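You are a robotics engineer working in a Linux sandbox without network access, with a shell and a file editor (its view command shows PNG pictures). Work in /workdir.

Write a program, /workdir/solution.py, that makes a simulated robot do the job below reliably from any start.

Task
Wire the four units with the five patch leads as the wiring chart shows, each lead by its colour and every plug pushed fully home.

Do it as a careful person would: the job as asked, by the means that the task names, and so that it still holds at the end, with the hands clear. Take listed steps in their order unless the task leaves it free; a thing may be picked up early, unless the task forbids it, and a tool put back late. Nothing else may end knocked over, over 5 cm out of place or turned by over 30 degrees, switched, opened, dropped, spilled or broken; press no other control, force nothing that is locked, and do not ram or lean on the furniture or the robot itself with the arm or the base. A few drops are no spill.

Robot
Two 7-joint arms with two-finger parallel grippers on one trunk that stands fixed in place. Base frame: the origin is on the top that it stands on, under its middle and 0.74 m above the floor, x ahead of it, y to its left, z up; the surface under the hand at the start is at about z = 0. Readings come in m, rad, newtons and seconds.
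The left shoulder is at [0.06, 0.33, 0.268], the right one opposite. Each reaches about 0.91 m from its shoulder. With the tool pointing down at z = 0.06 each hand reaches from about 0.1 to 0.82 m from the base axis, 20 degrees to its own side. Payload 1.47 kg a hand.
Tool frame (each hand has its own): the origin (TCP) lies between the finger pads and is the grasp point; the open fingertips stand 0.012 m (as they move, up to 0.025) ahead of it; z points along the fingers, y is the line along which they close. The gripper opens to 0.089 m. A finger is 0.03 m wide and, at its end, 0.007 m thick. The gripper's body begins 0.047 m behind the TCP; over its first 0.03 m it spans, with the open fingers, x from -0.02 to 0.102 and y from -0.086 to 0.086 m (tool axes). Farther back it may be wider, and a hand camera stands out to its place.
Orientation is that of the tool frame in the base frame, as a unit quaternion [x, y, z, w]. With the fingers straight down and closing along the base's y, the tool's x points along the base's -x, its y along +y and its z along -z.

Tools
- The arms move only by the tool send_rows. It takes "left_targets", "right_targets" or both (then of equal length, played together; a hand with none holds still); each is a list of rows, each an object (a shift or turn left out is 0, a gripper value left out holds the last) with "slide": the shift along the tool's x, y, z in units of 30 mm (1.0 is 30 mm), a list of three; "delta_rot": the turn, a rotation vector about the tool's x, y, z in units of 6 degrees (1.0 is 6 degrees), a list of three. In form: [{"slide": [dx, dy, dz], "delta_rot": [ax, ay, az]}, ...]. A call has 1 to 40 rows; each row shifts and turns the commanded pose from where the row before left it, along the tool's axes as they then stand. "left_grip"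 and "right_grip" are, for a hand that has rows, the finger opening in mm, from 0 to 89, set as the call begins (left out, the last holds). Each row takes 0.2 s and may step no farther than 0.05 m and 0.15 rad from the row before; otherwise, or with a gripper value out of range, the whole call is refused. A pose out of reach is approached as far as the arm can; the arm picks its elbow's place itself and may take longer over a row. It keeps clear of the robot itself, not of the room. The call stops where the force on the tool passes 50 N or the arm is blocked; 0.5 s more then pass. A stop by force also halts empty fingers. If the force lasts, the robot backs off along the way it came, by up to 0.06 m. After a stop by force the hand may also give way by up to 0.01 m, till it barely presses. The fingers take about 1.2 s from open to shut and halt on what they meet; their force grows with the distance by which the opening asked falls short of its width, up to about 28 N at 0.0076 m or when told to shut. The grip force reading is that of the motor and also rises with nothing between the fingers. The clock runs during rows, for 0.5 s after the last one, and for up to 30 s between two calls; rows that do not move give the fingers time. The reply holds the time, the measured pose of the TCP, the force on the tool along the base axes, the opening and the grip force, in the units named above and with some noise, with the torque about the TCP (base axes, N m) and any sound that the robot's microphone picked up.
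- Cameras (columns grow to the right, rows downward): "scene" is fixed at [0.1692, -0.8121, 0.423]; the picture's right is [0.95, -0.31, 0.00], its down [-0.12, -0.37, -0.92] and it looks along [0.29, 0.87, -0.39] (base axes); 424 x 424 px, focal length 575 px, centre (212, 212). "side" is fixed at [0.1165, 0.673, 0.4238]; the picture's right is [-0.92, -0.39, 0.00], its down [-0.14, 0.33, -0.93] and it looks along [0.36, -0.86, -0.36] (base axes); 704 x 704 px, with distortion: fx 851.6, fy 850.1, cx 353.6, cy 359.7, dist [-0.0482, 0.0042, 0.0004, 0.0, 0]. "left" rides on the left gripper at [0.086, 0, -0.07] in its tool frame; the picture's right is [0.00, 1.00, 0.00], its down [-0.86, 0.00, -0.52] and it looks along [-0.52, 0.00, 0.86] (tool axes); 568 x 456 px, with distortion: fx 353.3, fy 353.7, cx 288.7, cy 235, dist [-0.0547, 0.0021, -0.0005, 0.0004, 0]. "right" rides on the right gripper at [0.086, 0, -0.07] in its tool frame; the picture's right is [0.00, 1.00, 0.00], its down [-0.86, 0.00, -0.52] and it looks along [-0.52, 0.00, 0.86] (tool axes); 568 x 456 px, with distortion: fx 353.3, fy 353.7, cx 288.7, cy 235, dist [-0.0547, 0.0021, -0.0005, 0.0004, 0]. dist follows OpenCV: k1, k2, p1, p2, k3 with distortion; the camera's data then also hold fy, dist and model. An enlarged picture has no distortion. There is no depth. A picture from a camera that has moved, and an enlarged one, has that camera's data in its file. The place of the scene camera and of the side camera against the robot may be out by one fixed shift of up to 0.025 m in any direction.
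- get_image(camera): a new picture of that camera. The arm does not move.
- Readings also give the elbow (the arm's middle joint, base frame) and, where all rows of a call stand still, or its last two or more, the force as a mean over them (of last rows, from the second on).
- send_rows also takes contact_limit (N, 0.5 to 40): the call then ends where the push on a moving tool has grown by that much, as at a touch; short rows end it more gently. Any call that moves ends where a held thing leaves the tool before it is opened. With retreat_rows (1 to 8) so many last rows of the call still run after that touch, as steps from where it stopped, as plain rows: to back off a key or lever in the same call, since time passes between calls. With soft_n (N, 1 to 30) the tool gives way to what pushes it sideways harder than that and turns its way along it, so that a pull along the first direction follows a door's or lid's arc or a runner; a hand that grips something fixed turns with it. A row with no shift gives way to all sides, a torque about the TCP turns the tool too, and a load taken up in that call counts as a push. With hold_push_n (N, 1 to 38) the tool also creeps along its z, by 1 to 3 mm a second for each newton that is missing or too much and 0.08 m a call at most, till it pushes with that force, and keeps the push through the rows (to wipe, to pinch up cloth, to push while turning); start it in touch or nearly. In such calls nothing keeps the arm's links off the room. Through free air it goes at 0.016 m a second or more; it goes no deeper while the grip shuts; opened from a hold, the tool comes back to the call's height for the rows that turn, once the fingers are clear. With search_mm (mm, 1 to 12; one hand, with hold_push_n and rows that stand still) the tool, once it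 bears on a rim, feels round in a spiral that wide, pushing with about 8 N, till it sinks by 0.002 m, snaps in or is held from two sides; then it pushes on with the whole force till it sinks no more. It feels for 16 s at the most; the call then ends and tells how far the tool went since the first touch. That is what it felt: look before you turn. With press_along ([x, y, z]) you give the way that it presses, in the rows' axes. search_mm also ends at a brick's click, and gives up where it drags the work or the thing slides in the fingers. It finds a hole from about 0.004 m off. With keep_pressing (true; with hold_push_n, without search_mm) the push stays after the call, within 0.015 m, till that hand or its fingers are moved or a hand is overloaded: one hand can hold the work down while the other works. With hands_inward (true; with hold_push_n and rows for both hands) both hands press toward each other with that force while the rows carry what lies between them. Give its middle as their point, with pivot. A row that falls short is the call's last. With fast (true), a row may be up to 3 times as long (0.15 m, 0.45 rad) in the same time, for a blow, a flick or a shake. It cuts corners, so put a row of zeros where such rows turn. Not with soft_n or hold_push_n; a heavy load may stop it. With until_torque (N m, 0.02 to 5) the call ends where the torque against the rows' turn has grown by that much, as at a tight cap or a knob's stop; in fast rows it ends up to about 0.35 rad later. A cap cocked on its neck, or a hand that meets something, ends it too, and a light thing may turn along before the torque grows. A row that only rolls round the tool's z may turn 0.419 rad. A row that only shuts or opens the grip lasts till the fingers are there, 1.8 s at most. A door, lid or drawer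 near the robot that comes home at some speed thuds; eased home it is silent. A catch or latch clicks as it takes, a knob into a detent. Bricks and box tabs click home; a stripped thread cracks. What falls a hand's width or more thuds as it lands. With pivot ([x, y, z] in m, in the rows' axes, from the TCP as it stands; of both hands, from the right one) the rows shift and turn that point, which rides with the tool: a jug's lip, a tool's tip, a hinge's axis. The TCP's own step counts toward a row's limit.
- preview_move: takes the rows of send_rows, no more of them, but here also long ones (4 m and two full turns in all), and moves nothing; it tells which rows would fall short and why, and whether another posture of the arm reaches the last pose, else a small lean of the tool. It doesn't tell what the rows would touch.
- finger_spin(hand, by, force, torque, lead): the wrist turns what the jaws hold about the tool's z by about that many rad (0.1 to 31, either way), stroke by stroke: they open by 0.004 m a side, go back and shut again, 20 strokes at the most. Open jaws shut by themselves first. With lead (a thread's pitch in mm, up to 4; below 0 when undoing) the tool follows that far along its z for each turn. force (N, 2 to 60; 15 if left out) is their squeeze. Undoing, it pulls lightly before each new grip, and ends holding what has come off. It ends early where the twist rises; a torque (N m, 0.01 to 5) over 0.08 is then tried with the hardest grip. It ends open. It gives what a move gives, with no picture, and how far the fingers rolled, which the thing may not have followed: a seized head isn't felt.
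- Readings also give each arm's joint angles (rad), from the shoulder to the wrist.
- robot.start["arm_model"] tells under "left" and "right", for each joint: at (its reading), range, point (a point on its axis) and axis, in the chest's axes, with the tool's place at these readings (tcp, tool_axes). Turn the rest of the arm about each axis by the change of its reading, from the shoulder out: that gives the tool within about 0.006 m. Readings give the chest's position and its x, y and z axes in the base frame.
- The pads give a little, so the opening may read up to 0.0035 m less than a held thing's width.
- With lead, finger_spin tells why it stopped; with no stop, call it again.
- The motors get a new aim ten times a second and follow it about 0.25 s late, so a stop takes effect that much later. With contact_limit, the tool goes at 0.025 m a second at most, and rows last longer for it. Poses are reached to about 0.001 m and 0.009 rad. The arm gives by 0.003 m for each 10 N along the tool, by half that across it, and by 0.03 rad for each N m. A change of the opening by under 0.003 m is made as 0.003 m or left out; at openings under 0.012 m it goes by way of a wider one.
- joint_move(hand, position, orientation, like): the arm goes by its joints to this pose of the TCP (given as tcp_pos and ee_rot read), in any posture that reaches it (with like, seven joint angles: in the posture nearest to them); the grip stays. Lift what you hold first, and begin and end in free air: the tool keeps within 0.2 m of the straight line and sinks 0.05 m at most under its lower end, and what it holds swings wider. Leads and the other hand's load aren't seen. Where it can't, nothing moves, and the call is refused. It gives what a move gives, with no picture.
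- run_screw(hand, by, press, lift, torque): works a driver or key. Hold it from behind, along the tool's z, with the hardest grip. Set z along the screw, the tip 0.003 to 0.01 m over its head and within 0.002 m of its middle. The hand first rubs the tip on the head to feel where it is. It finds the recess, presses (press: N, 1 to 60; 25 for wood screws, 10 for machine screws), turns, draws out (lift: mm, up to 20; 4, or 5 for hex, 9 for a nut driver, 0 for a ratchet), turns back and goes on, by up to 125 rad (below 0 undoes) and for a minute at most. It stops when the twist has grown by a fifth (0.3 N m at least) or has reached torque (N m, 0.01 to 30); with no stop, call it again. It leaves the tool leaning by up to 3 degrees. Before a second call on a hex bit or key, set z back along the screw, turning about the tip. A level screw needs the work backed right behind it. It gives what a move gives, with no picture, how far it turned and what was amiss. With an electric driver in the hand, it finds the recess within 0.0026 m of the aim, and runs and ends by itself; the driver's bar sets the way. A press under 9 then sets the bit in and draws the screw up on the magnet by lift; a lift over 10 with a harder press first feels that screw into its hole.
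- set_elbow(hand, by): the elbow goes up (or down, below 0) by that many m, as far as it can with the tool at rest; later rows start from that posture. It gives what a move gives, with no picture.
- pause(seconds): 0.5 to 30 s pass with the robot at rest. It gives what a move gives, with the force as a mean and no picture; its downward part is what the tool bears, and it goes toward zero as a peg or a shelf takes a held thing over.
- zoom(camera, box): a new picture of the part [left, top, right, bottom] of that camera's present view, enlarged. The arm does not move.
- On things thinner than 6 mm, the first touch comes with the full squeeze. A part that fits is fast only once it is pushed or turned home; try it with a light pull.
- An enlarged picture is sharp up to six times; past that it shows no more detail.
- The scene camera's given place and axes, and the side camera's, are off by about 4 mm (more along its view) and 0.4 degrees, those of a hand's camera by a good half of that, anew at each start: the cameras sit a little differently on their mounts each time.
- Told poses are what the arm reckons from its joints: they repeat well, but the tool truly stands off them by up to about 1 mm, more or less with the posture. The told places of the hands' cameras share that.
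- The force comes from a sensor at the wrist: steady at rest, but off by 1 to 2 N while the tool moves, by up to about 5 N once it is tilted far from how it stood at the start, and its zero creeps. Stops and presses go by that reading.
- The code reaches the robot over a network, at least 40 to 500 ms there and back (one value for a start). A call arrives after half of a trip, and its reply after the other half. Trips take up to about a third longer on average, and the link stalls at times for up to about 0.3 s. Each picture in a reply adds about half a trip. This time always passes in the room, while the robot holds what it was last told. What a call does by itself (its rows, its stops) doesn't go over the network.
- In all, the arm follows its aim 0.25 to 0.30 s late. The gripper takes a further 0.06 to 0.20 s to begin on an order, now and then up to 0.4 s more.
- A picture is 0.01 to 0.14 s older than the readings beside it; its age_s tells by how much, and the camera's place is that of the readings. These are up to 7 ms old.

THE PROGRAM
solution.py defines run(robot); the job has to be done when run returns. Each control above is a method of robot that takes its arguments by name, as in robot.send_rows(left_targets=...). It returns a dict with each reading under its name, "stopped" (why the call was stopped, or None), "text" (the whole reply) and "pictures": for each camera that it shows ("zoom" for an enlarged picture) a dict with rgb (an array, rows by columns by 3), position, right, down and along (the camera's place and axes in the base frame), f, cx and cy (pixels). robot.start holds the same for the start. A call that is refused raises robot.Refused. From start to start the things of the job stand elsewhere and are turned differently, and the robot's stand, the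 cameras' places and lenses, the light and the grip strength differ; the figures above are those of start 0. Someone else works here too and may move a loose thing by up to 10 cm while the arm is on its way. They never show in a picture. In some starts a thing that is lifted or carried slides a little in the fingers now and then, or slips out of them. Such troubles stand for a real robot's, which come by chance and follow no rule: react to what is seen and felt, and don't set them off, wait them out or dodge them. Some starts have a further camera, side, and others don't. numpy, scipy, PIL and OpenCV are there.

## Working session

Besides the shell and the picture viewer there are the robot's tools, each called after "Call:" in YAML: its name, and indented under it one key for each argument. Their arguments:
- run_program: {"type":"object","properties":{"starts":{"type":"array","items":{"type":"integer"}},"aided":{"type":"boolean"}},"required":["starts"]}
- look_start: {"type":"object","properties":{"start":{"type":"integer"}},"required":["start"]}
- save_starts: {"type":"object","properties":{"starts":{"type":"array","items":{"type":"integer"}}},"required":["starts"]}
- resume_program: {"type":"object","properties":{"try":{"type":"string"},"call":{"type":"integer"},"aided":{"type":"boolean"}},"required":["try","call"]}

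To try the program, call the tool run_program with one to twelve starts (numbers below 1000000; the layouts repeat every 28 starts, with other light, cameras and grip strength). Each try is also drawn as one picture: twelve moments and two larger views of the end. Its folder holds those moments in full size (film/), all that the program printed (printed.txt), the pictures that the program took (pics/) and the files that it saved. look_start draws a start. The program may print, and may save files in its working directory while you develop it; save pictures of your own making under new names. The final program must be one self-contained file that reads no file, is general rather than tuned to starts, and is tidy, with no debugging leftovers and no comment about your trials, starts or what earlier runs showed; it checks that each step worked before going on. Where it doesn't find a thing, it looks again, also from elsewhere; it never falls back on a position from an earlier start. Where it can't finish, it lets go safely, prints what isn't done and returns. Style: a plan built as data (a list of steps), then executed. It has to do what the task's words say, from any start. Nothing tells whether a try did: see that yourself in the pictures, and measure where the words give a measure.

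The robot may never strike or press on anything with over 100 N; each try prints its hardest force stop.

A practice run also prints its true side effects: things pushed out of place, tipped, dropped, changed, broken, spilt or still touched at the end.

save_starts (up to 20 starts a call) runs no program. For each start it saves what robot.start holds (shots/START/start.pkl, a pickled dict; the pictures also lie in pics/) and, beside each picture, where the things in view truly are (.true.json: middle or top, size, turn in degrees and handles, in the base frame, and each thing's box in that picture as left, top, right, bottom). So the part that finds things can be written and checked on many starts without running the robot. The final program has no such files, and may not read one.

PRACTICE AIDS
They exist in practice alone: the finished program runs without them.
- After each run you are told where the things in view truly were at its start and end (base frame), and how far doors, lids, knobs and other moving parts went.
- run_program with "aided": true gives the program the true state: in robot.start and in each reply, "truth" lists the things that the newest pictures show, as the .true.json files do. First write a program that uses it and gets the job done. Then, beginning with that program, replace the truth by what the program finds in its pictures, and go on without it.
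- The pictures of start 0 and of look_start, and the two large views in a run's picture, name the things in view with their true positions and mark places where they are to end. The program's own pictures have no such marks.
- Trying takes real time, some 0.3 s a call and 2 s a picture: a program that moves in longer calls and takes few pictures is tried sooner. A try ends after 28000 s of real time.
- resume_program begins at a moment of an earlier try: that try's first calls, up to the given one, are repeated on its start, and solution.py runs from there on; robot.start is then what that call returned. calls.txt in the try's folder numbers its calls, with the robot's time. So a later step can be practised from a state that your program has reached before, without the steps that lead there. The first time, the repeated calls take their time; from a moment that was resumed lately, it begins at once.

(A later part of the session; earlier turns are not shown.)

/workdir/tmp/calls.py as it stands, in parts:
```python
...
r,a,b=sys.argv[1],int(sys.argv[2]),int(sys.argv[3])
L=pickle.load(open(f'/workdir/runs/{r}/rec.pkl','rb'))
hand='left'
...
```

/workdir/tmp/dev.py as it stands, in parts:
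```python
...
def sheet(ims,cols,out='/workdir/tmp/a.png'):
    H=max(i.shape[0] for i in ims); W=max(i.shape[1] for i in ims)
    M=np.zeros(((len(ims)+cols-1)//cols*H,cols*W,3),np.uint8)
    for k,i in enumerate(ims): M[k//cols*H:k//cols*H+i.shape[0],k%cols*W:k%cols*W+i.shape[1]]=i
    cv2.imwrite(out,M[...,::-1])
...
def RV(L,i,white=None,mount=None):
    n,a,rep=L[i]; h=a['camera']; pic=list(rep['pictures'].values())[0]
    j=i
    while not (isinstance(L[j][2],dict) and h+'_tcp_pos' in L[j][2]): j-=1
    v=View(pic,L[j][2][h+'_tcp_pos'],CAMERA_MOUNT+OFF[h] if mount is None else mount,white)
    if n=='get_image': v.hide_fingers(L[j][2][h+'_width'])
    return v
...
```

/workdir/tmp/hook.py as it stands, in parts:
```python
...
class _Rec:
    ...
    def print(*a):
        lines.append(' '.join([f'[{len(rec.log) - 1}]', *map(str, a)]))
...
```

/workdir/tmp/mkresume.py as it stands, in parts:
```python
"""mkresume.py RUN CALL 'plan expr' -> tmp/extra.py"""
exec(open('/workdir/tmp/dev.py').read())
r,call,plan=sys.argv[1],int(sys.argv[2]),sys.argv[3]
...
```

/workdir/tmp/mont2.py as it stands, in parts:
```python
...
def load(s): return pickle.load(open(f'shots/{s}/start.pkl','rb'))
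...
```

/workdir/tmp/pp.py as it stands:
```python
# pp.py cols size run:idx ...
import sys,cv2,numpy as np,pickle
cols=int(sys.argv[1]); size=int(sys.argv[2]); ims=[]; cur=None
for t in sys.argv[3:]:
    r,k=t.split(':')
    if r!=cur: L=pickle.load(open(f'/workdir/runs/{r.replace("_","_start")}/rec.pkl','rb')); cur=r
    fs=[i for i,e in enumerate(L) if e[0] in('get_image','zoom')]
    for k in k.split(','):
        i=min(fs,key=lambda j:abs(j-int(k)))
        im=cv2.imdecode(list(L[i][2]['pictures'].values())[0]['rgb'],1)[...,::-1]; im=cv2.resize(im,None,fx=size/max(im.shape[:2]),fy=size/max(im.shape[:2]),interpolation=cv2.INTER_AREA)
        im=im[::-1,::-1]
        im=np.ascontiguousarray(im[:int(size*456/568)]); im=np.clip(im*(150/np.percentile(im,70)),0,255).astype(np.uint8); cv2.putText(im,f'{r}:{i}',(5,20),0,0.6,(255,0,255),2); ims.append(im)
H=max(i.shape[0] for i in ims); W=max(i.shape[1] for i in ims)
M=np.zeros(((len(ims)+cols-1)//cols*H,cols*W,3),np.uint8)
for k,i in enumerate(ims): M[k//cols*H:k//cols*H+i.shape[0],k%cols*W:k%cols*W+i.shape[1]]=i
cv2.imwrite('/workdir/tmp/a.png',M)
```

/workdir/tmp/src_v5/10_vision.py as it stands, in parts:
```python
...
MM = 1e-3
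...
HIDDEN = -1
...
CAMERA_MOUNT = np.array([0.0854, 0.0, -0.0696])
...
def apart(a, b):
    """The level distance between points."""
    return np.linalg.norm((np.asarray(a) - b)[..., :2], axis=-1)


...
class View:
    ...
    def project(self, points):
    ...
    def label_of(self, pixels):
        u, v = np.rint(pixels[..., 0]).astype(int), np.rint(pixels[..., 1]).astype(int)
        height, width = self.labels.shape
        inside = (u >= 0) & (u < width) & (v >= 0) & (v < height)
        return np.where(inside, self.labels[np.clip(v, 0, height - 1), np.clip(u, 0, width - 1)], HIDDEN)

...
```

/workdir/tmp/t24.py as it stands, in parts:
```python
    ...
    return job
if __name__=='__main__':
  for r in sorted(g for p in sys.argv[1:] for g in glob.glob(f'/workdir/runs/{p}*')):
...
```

```bash
cd /workdir && python3 tmp/pp.py 4 450 023_86:95,121,147,169,191,195,197,207,211,215,224,226,260,301,357,359; grep -v -E 'leant|entered|pushed|shut 13.9|check [0-9] ' runs/023_start86/log.txt | awk -F'[][]' '$2>=400' | cut -c1-120; python3 - <<'E'
import pickle
L=pickle.load(open('/workdir/runs/023_start86/rec.pkl','rb'))
for i,(n,a,r) in enumerate(L):
    if isinstance(r,dict) and r.get('stopped') and ('force' in r['stopped'] and 'grown' not in r['stopped']): print(i,n,r['stopped'][:200])
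E
```

```text
[406] loose y(494 303 7 -22)(469 243 7 -23) b(341 -305 6 2)(356 -351 6 12)
[406] == draw_back red 1 747.6
[409] draw red [ 293. -148.    2.] [ 315. -136.    2.] [-106.  -28.    0.] right
[412]   touch [ 315.9 -136.4   24.5] [ 0.4 -0.5  0.9]
[414]   drawn [-68.9 -17.    0.6] [2.  0.3 0.5]
[415] == plug_in red 9 768.1
[425] loose y(468 243 7 -22)(494 304 6 -22) b(357 -352 5 11)(341 -305 6 2)
[446] loose y(494 303 7 -22)(469 243 6 -23) b(356 -351 6 11)(341 -304 6 2)
[446] == draw_back red 1 812.5
[449] draw red [ 316. -119.    2.] [ 350. -127.    2.] [-106.  -28.    0.] right
[452]   touch [ 350.4 -126.5   24.5] [ 0.2 -0.4  0.4]
[454]   drawn [-26.6  -7.1   0.4] [1.7 0.5 0.6]
[455] == plug_in red 10 831.0
[466] loose r(234 -53 6 139) y(468 242 7 -22)(494 303 6 -22) b(355 -356 5 9)(341 -305 6 4)
[471] loose r(234 -53 6 139) y(468 242 7 -22)(494 303 6 -22) b(340 -304 7 2)(355 -356 5 9)
[473] take red [234.2 -53.1   6.4] 139 pitch 1 again [ 0.4  0.1 -0. ] 1.00
[473]   grasp [6.0, 22.0, 1.5] entry [0, 0]  0.00 plain 0.00
[477] aim [-5.9  0.  20.1] pitch -1.6 ring [-1.7  0.2  0. ] 0.37
[488]   socket 6 [ 0.4  0.1 -0.1] [1.0, 0.68, 0.47]
[488] == check  1 901.2
[490]   socket 0 [ 0.7  0.1 -0.1] [1.0, 0.76, 0.48]
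[492]   socket 1 [0.5 0.3 0. ] [1.0, 1.0, 0.7]
[494]   socket 2 [-0.9 -0.1 -0. ] [1.0, 1.0, 0.62]
[496]   socket 6 [ 0.2  0.1 -0.1] [1.0, 0.74, 0.64]
[499]   socket 4 [-1.8  0.8 -0.1] [1.0, 1.0, 0.71]
[501]   socket 9 [0. 0. 0.] [0.0, 0.0, 0.0]
[503]   socket 9 [0. 0. 0.] [0.0, 0.0, 0.0]
[505]   socket 9 [0. 0. 0.] [0.0, 0.0, 0.0]
[505] == press_home  1 925.9
[518]   socket 2 [ 0.3 -0.1 -0.2] [1.0, 1.0, 0.49]
[518] == press_home  1 951.3
[534]   socket 4 [ 0.4  0.3 -0.1] [1.0, 1.0, 0.6]
[534] == clear_place red 1 978.7
[539] loose r(376 -335 8 -47) y(468 242 7 -22)(494 303 6 -22) b(355 -355 6 8)(341 -304 6 3)
[539] == plug_in red 1 987.9
[543] loose r(376 -334 9 -45) y(468 242 7 -22)(494 303 6 -22) b(355 -355 6 10)(341 -304 6 4)
[545] take red [ 375.6 -334.3    8.7] -45 pitch -6 again [ 0.6 -0.5 -0. ] 1.00
[545]   grasp [80.0, 17.5, -0.0] entry [0, 0]  cord 14 1.06 plain 3.20
[547]   shut 2.9 [ 0.1  0.1 -0.1]
[550] lay down at [ 340. -234.    7.] 0.194
[553] == plug_in red 2 1025.0
[557] loose r(284 -274 6 -49) y(468 242 7 -22)(494 303 6 -22) b(354 -355 6 8)(325 -286 7 16)
[561] loose r(284 -274 6 -49) y(468 242 7 -22)(494 303 6 -22) b(325 -285 7 16)(355 -355 6 8)
[563] take red [ 284.4 -274.2    6.3] -49 pitch -3 again [ 1.2 -0.6 -0. ] 1.00
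[563]   grasp [6.0, 22.0, 1.5] entry [0, 0]  notbare 0.00 plain 0.00
[567] aim [-6.6  0.  20. ] pitch 3.3 ring [-1.4  0.4  0. ] 0.32
[581]   socket 9 [ 0.1  0.2 -0.1] [1.0, 1.0, 0.59]
[581] == check  2 1079.8
[583]   socket 9 [ 0.   0.4 -0.1] [1.0, 1.0, 0.61]
[586]   socket 0 [ 0.5  0.6 -0.1] [1.0, 1.0, 0.57]
[588]   socket 1 [0.5 0.1 0.1] [1.0, 0.74, 0.61]
[590]   socket 2 [ 0.4 -0.  -0.2] [1.0, 1.0, 0.47]
[592]   socket 4 [ 0.7  0.4 -0.2] [1.0, 1.0, 0.48]
[594]   socket 6 [ 0.3 -0.  -0.2] [1.0, 1.0, 0.48]
[594] == clear_place yellow 1 1095.8
[599] loose y(468 242 7 -22)(494 303 6 -22) b(354 -354 7 7)(321 -277 6 18)
[599] == plug_in yellow 1 1106.8
[604] loose y(469 243 7 -23)(494 304 6 -23) b(354 -354 7 7)(321 -277 6 18)
[606] take yellow [469.1 242.8   6.6] -23 pitch 1 again [0.2 0.  0. ] 1.00
[606]   grasp [14.0, 22.0, 1.5] entry [0, 0]  0.06 plain inf
[611] lay down at [230. -54.   7.] 1.019
[614] == plug_in yellow 2 1155.4
[618] loose y(230 -54 7 -0) b(354 -354 7 7)(321 -277 6 18)
[627] loose y(227 -58 7 -43)(306 183 7 31) b(321 -277 6 20)(355 -356 5 9)
[631] loose y(306 183 7 31)(227 -58 7 -43) b(321 -277 6 20)(355 -356 5 9)
[633] take yellow [305.7 182.7   6.8] 31 pitch 0 again [-0.   0.4  0. ] 0.94
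[633]   grasp [6.0, 17.5, 5.0] entry [0, 0] barred notbare 0.40 plain 1.90
[637] aim [-5.2  0.  23.3] pitch 0.2 ring [-1.9  0.2  0. ] 0.35
[648]   socket 3 [ 0.4 -0.1 -0. ] [1.0, 1.0, 0.58]
[648] == clear_place yellow 1 1220.7
[652] loose y(239 -72 6 -85) b(355 -355 6 8)(321 -277 7 20)
[652] == plug_in yellow 1 1225.0
[656] loose y(239 -72 6 -85) b(321 -277 6 17)(355 -355 6 8)
[658] take yellow [238.8 -71.8   6. ] -85 pitch 4 again [ 0.7 -0.7 -0. ] 1.00
[658]   grasp [6.0, 22.0, 1.5] entry [0, 0]  0.00 plain 0.00
[662] aim [-6.6  0.  20. ] pitch -2.4 ring [-1.5  0.3  0. ] 0.35
[676]   socket 7 [0.4 0.2 0. ] [0.97, 1.0, 0.66]
[676] == clear_place blue 1 1276.3
[676] == plug_in blue 1 1276.3
[680] loose b(321 -277 6 20)(355 -355 6 9)
[682] take blue [ 321.2 -277.4    6.2] 20 pitch 2 again [ 0.6  0.3 -0. ] 1.00
[682]   grasp [6.0, 22.0, 1.5] entry [0, 0]  0.00 plain 0.00
[686] aim [-5.5 -0.  20.3] pitch -0.5 ring [-0.6  0.6  0. ] 0.28
[698]   socket 5 [0.7 0.1 0. ] [1.0, 0.97, 0.62]
[698] == clear_place blue 1 1323.6
[698] == plug_in blue 1 1323.6
[702] loose b(360 -330 6 -65)
[704] take blue [ 360.2 -330.     5.7] -65 pitch 4 again [ 0.6 -0.7 -0. ] 1.00
[704]   grasp [6.0, 22.0, 1.5] entry [0, 0]  0.00 plain 0.00
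[708] aim [-6.4 -0.  20.3] pitch -0.5 ring [-0.8  0.4  0. ] 0.28
[717]   socket 8 [0.6 0.4 0. ] [0.97, 1.0, 0.57]
[717] == check  1 1363.7
[719]   socket 3 [0.6 0.1 0.1] [1.0, 0.68, 0.68]
[721]   socket 5 [ 0.3  0.2 -0. ] [1.0, 1.0, 0.58]
[723]   socket 7 [-0.6  0.4  0. ] [0.97, 0.97, 0.65]
[725]   socket 8 [0.8 0.2 0. ] [1.0, 0.88, 0.62]
[727]   socket 9 [ 0.1  0.4 -0. ] [1.0, 1.0, 0.6]
[730]   socket 0 [0.1 0.1 0.1] [1.0, 1.0, 0.6]
[732]   socket 1 [ 0.4 -0.1 -0.1] [1.0, 1.0, 0.5]
[734]   socket 2 [ 0.4 -0.3 -0.2] [1.0, 1.0, 0.47]
[736]   socket 4 [ 0.3  0.  -0. ] [1.0, 1.0, 0.63]
[738]   socket 6 [ 0.6  0.2 -0.1] [1.0, 1.0, 0.59]
[738] == retire  1 1388.3
[740] real 1669 cpu 62 pictures 240
56 send_rows stopped in row 14 (left hand): the force on the tool changed by as much as was asked; the commanded pose now lies on the row's line, as far along as the tool got
82 send_rows stopped in row 14 (left hand): the force on the tool changed by as much as was asked; the commanded pose now lies on the row's line, as far along as the tool got
108 send_rows stopped in row 14 (left hand): the force on the tool changed by as much as was asked; the commanded pose now lies on the row's line, as far along as the tool got
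135 send_rows stopped in row 14 (right hand): the force on the tool changed by as much as was asked; the commanded pose now lies on the row's line, as far along as the tool got
180 send_rows stopped in row 13 (right hand): the force on the tool changed by as much as was asked; the commanded pose now lies on the row's line, as far along as the tool got
204 send_rows stopped in row 20 (right hand): the force on the tool changed by as much as was asked; the commanded pose now lies on the row's line, as far along as the tool got
220 send_rows stopped in row 20 (right hand): the force on the tool changed by as much as was asked; the commanded pose now lies on the row's line, as far along as the tool got
263 send_rows stopped in row 8 (right hand): the force on the tool changed by as much as was asked; the commanded pose now lies on the row's line, as far along as the tool got
305 send_rows stopped in row 5 (left hand): the force on the tool changed by as much as was asked; the commanded pose now lies on the row's line, as far along as the tool got
342 send_rows stopped in row 5 (right hand): the force on the tool changed by as much as was asked; the commanded pose now lies on the row's line, as far along as the tool got
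360 send_rows stopped in row 14 (right hand): the force on the tool changed by as much as was asked; the commanded pose now lies on the row's line, as far along as the tool got
412 send_rows stopped in row 6 (right hand): the force on the tool changed by as much as was asked; the commanded pose now lies on the row's line, as far along as the tool got
414 send_rows stopped in row 9 (right hand): the force on the tool changed by as much as was asked; the commanded pose now lies on the row's line, as far along as the tool got
452 send_rows stopped in row 6 (right hand): the force on the tool changed by as much as was asked; the commanded pose now lies on the row's line, as far along as the tool got
454 send_rows stopped in row 4 (right hand): the force on the tool changed by as much as was asked; the commanded pose now lies on the row's line, as far along as the tool got
456 send_rows stopped in row 10 (right hand): the force on the tool passed its limit at 58 N (the readings are from after the stop); the commanded pose is now the measured one
480 send_rows stopped in row 15 (left hand): the force on the tool changed by as much as was asked; the commanded pose now lies on the row's line, as far along as the tool got
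510 send_rows stopped in row 10 (left hand): the force on the tool changed by as much as was asked; the commanded pose now lies on the row's line, as far along as the tool got
511 send_rows stopped in row 10 (left hand): the force on the tool changed by as much as was asked; the commanded pose now lies on the row's line, as far along as the tool got
522 send_rows stopped in row 10 (left hand): the force on the tool changed by as much as was asked; the commanded pose now lies on the row's line, as far along as the tool got
523 send_rows stopped in row 11 (left hand): the force on the tool changed by as much as was asked; the commanded pose now lies on the row's line, as far along as the tool got
524 send_rows stopped in row 13 (left hand): the force on the tool changed by as much as was asked; the commanded pose now lies on the row's line, as far along as the tool got
570 send_rows stopped in row 13 (right hand): the force on the tool changed by as much as was asked; the commanded pose now lies on the row's line, as far along as the tool got
640 send_rows stopped in row 14 (right hand): the force on the tool changed by as much as was asked; the commanded pose now lies on the row's line, as far along as the tool got
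665 send_rows stopped in row 13 (right hand): the force on the tool changed by as much as was asked; the commanded pose now lies on the row's line, as far along as the tool got
689 send_rows stopped in row 15 (right hand): the force on the tool changed by as much as was asked; the commanded pose now lies on the row's line, as far along as the tool got
711 send_rows stopped in row 13 (right hand): the force on the tool changed by as much as was asked; the commanded pose now lies on the row's line, as far along as the tool got
```

View /workdir/tmp/a.png

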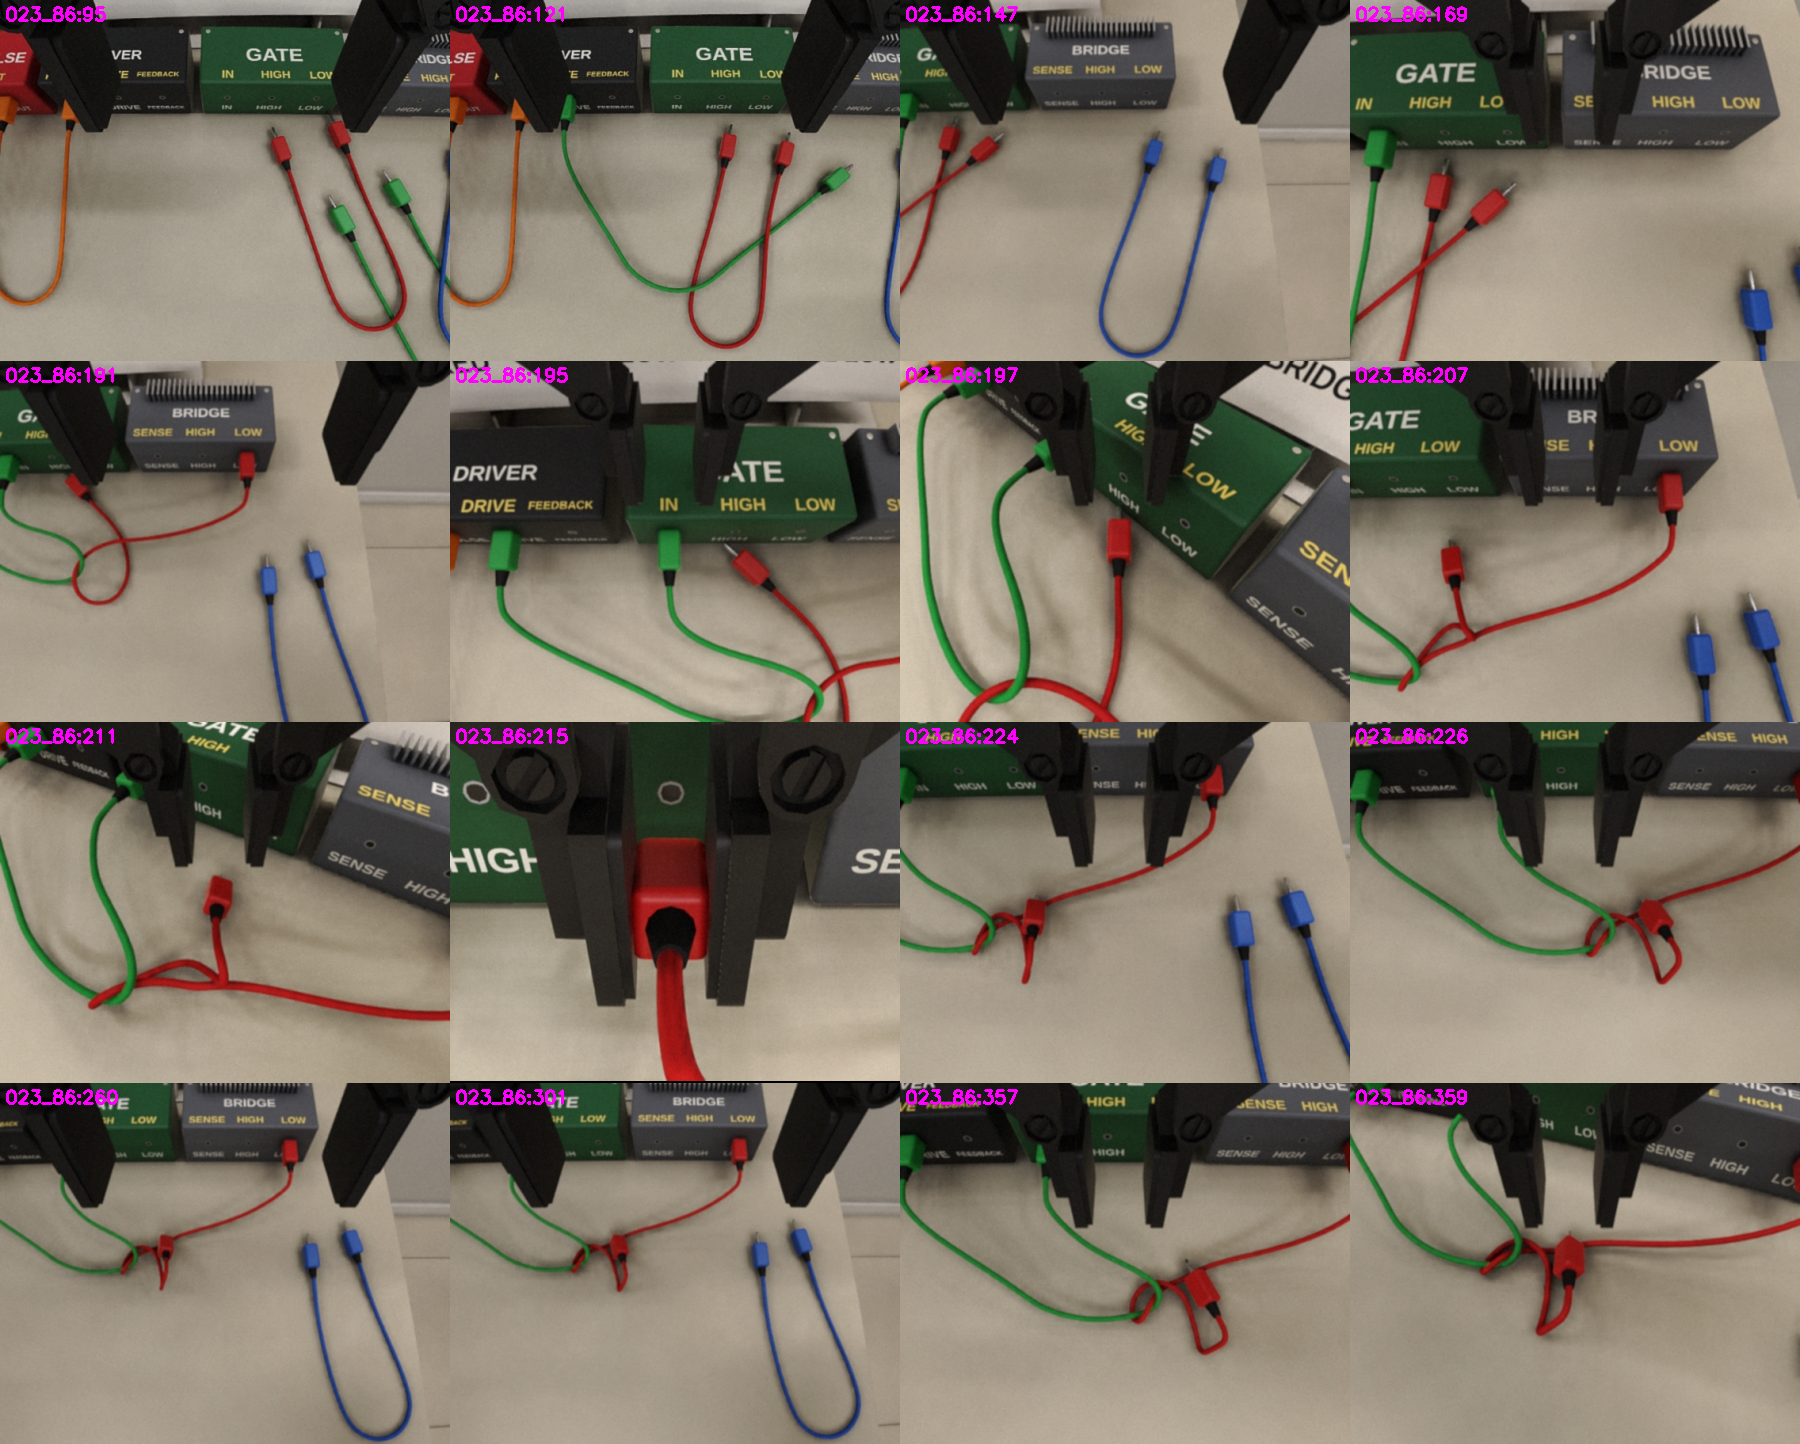

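```bash
cd /workdir && cat > tmp/ortho.py <<'E'
exec(open('/workdir/tmp/dev.py').read())
def ortho(views,x0=0.02,x1=0.52,y0=-0.45,y1=0.38,res=0.0012):
    xs=np.arange(x1,x0,-res); ys=np.arange(y1,y0,-res)
    P=np.stack(np.meshgrid(xs,ys,indexing='ij'),-1); P=np.dstack([P,np.full(P.shape[:2],0.004)])
    out=np.zeros(P.shape,np.float32); best=np.full(P.shape[:2],9.)
    for v in views:
        px=v.project(P); ok=v.label_of(px)!=HIDDEN
        d=np.where(ok,apart(P,v.p),9); m=d<best
        im=cv2.remap(v.rgb,px[...,0].astype(np.float32),px[...,1].astype(np.float32),cv2.INTER_LINEAR)
        out[m]=im[m]; best[m]=d[m]
    return np.clip(out*190,0,255).astype(np.uint8)
def latest():
    D={}
    for d in sorted(glob.glob('/workdir/runs/0*')):
        if os.path.exists(d+'/rec.pkl') and os.path.exists(d+'/log.txt') and re.search(r'\] order',open(d+'/log.txt').read()):
            D[int(d.split('start')[1])%28]=os.path.basename(d)
    return D
def survey_views(r):
    T=open(f'/workdir/runs/{r}/log.txt').read()
    a=int(re.search(r'\[(\d+)\] == find_leads',T)[1]); b=int(re.search(r'\[(\d+)\] order',T)[1])
    m=re.search(r"mounts \{'right': array\((.*?)\), 'left': array\((.*?)\)\}",T)
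    M={'right':np.array(eval(m[1]))*MM,'left':np.array(eval(m[2]))*MM}
    L=pickle.load(open(f'/workdir/runs/{r}/rec.pkl','rb'))[:b+1]
    for n,_,rep in L[a:]:
        if isinstance(rep,dict) and rep.get('pictures'):
            for k,v in rep['pictures'].items(): v['rgb']=cv2.imdecode(v['rgb'],1)
    return [RV(L,i,mount=CAMERA_MOUNT+M[L[i][1]['camera']]) for i in range(a,b+1) if L[i][0]=='get_image'],re.search(r'order (.*)',T)[1]
if __name__=='__main__':
    D=latest(); ims=[]
    for k in map(int,sys.argv[2:]):
        views,o=survey_views(D[k]); im=ortho(views)
        o=re.sub(r'(\w)(range|reen|ed|ellow|lue) ',r'\1',o).replace("'","")
        cv2.putText(im,f'{k}: {o}',(5,im.shape[0]-8),0,0.6,(255,0,255),2); ims.append(im)
    sheet(ims,int(sys.argv[1]))
E
python3 - <<'E'
import re
s=open('/workdir/tmp/ortho.py').read().split("if __name__")[0]; exec(s)
for k,r in sorted(latest().items()): print(k,r,re.sub(r'(\w)(range|reen|ed|ellow|lue) ',r'\1',re.search(r'order (.*)',open(f'/workdir/runs/{r}/log.txt').read())[1]))
E
```

```text
0 023_start84 ogrby8.7 over ['rg', 'yo']
1 023_start85 ogbry4.9 over ['ro', 'gb']
2 023_start86 ogryb7.7 over ['rg', 'yr', 'bg']
3 023_start87 ogryb14.5 over ['oy', 'yo', 'gr', 'br', 'bg']
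4 021_start32 ogryb4.7 over []
5 021_start33 ogryb2.6 over ['gr']
6 023_start90 ogryb1.9 over ['gr']
7 023_start91 ogbry4.3 over ['or']
8 021_start8 ogryb2.0 over []
9 021_start37 ryogb2.4 over ['rg']
10 021_start38 bryog10.8 over ['ry', 'oy', 'yr', 'yo', 'gb']
11 021_start11 ogbry6.0 over ['yo', 'bg']
12 023_start96 ogbry4.3 over ['or', 'gb']
13 023_start97 brogy3.2 over ['ro', 'rg']
14 023_start98 ogbry4.4 over ['or']
15 021_start43 obryg4.1 over ['or', 'go']
16 021_start44 ogryb3.8 over ['gr']
17 023_start101 ogryb2.0 over ['or']
18 021_start18 ryogb2.6 over []
19 023_start103 ogryb6.4 over ['gr']
20 023_start104 ogryb6.6 over ['gb', 'bg']
21 021_start49 rogyb5.7 over ['gr']
22 018_start22 rgbyorg=1.1 rb=0.7 go=0.6 yo=0.8 over ['rg', 'gb']
23 015_start23 orgbyrg=0.9 rb=0.5 over ['or']
24 019_start24 ogbry3.4 over []
25 018_start25 ogbrygr=0.8 br=0.3 over []
26 021_start54 ogbry7.1 over ['rg']
27 018_start27 ogbrygr=0.6 br=0.4 over []
```

```bash
cd /workdir && python3 tmp/ortho.py 3 0 1 2 3 10 11 20 21 26 22 15 9
```

```text
(no output)
```

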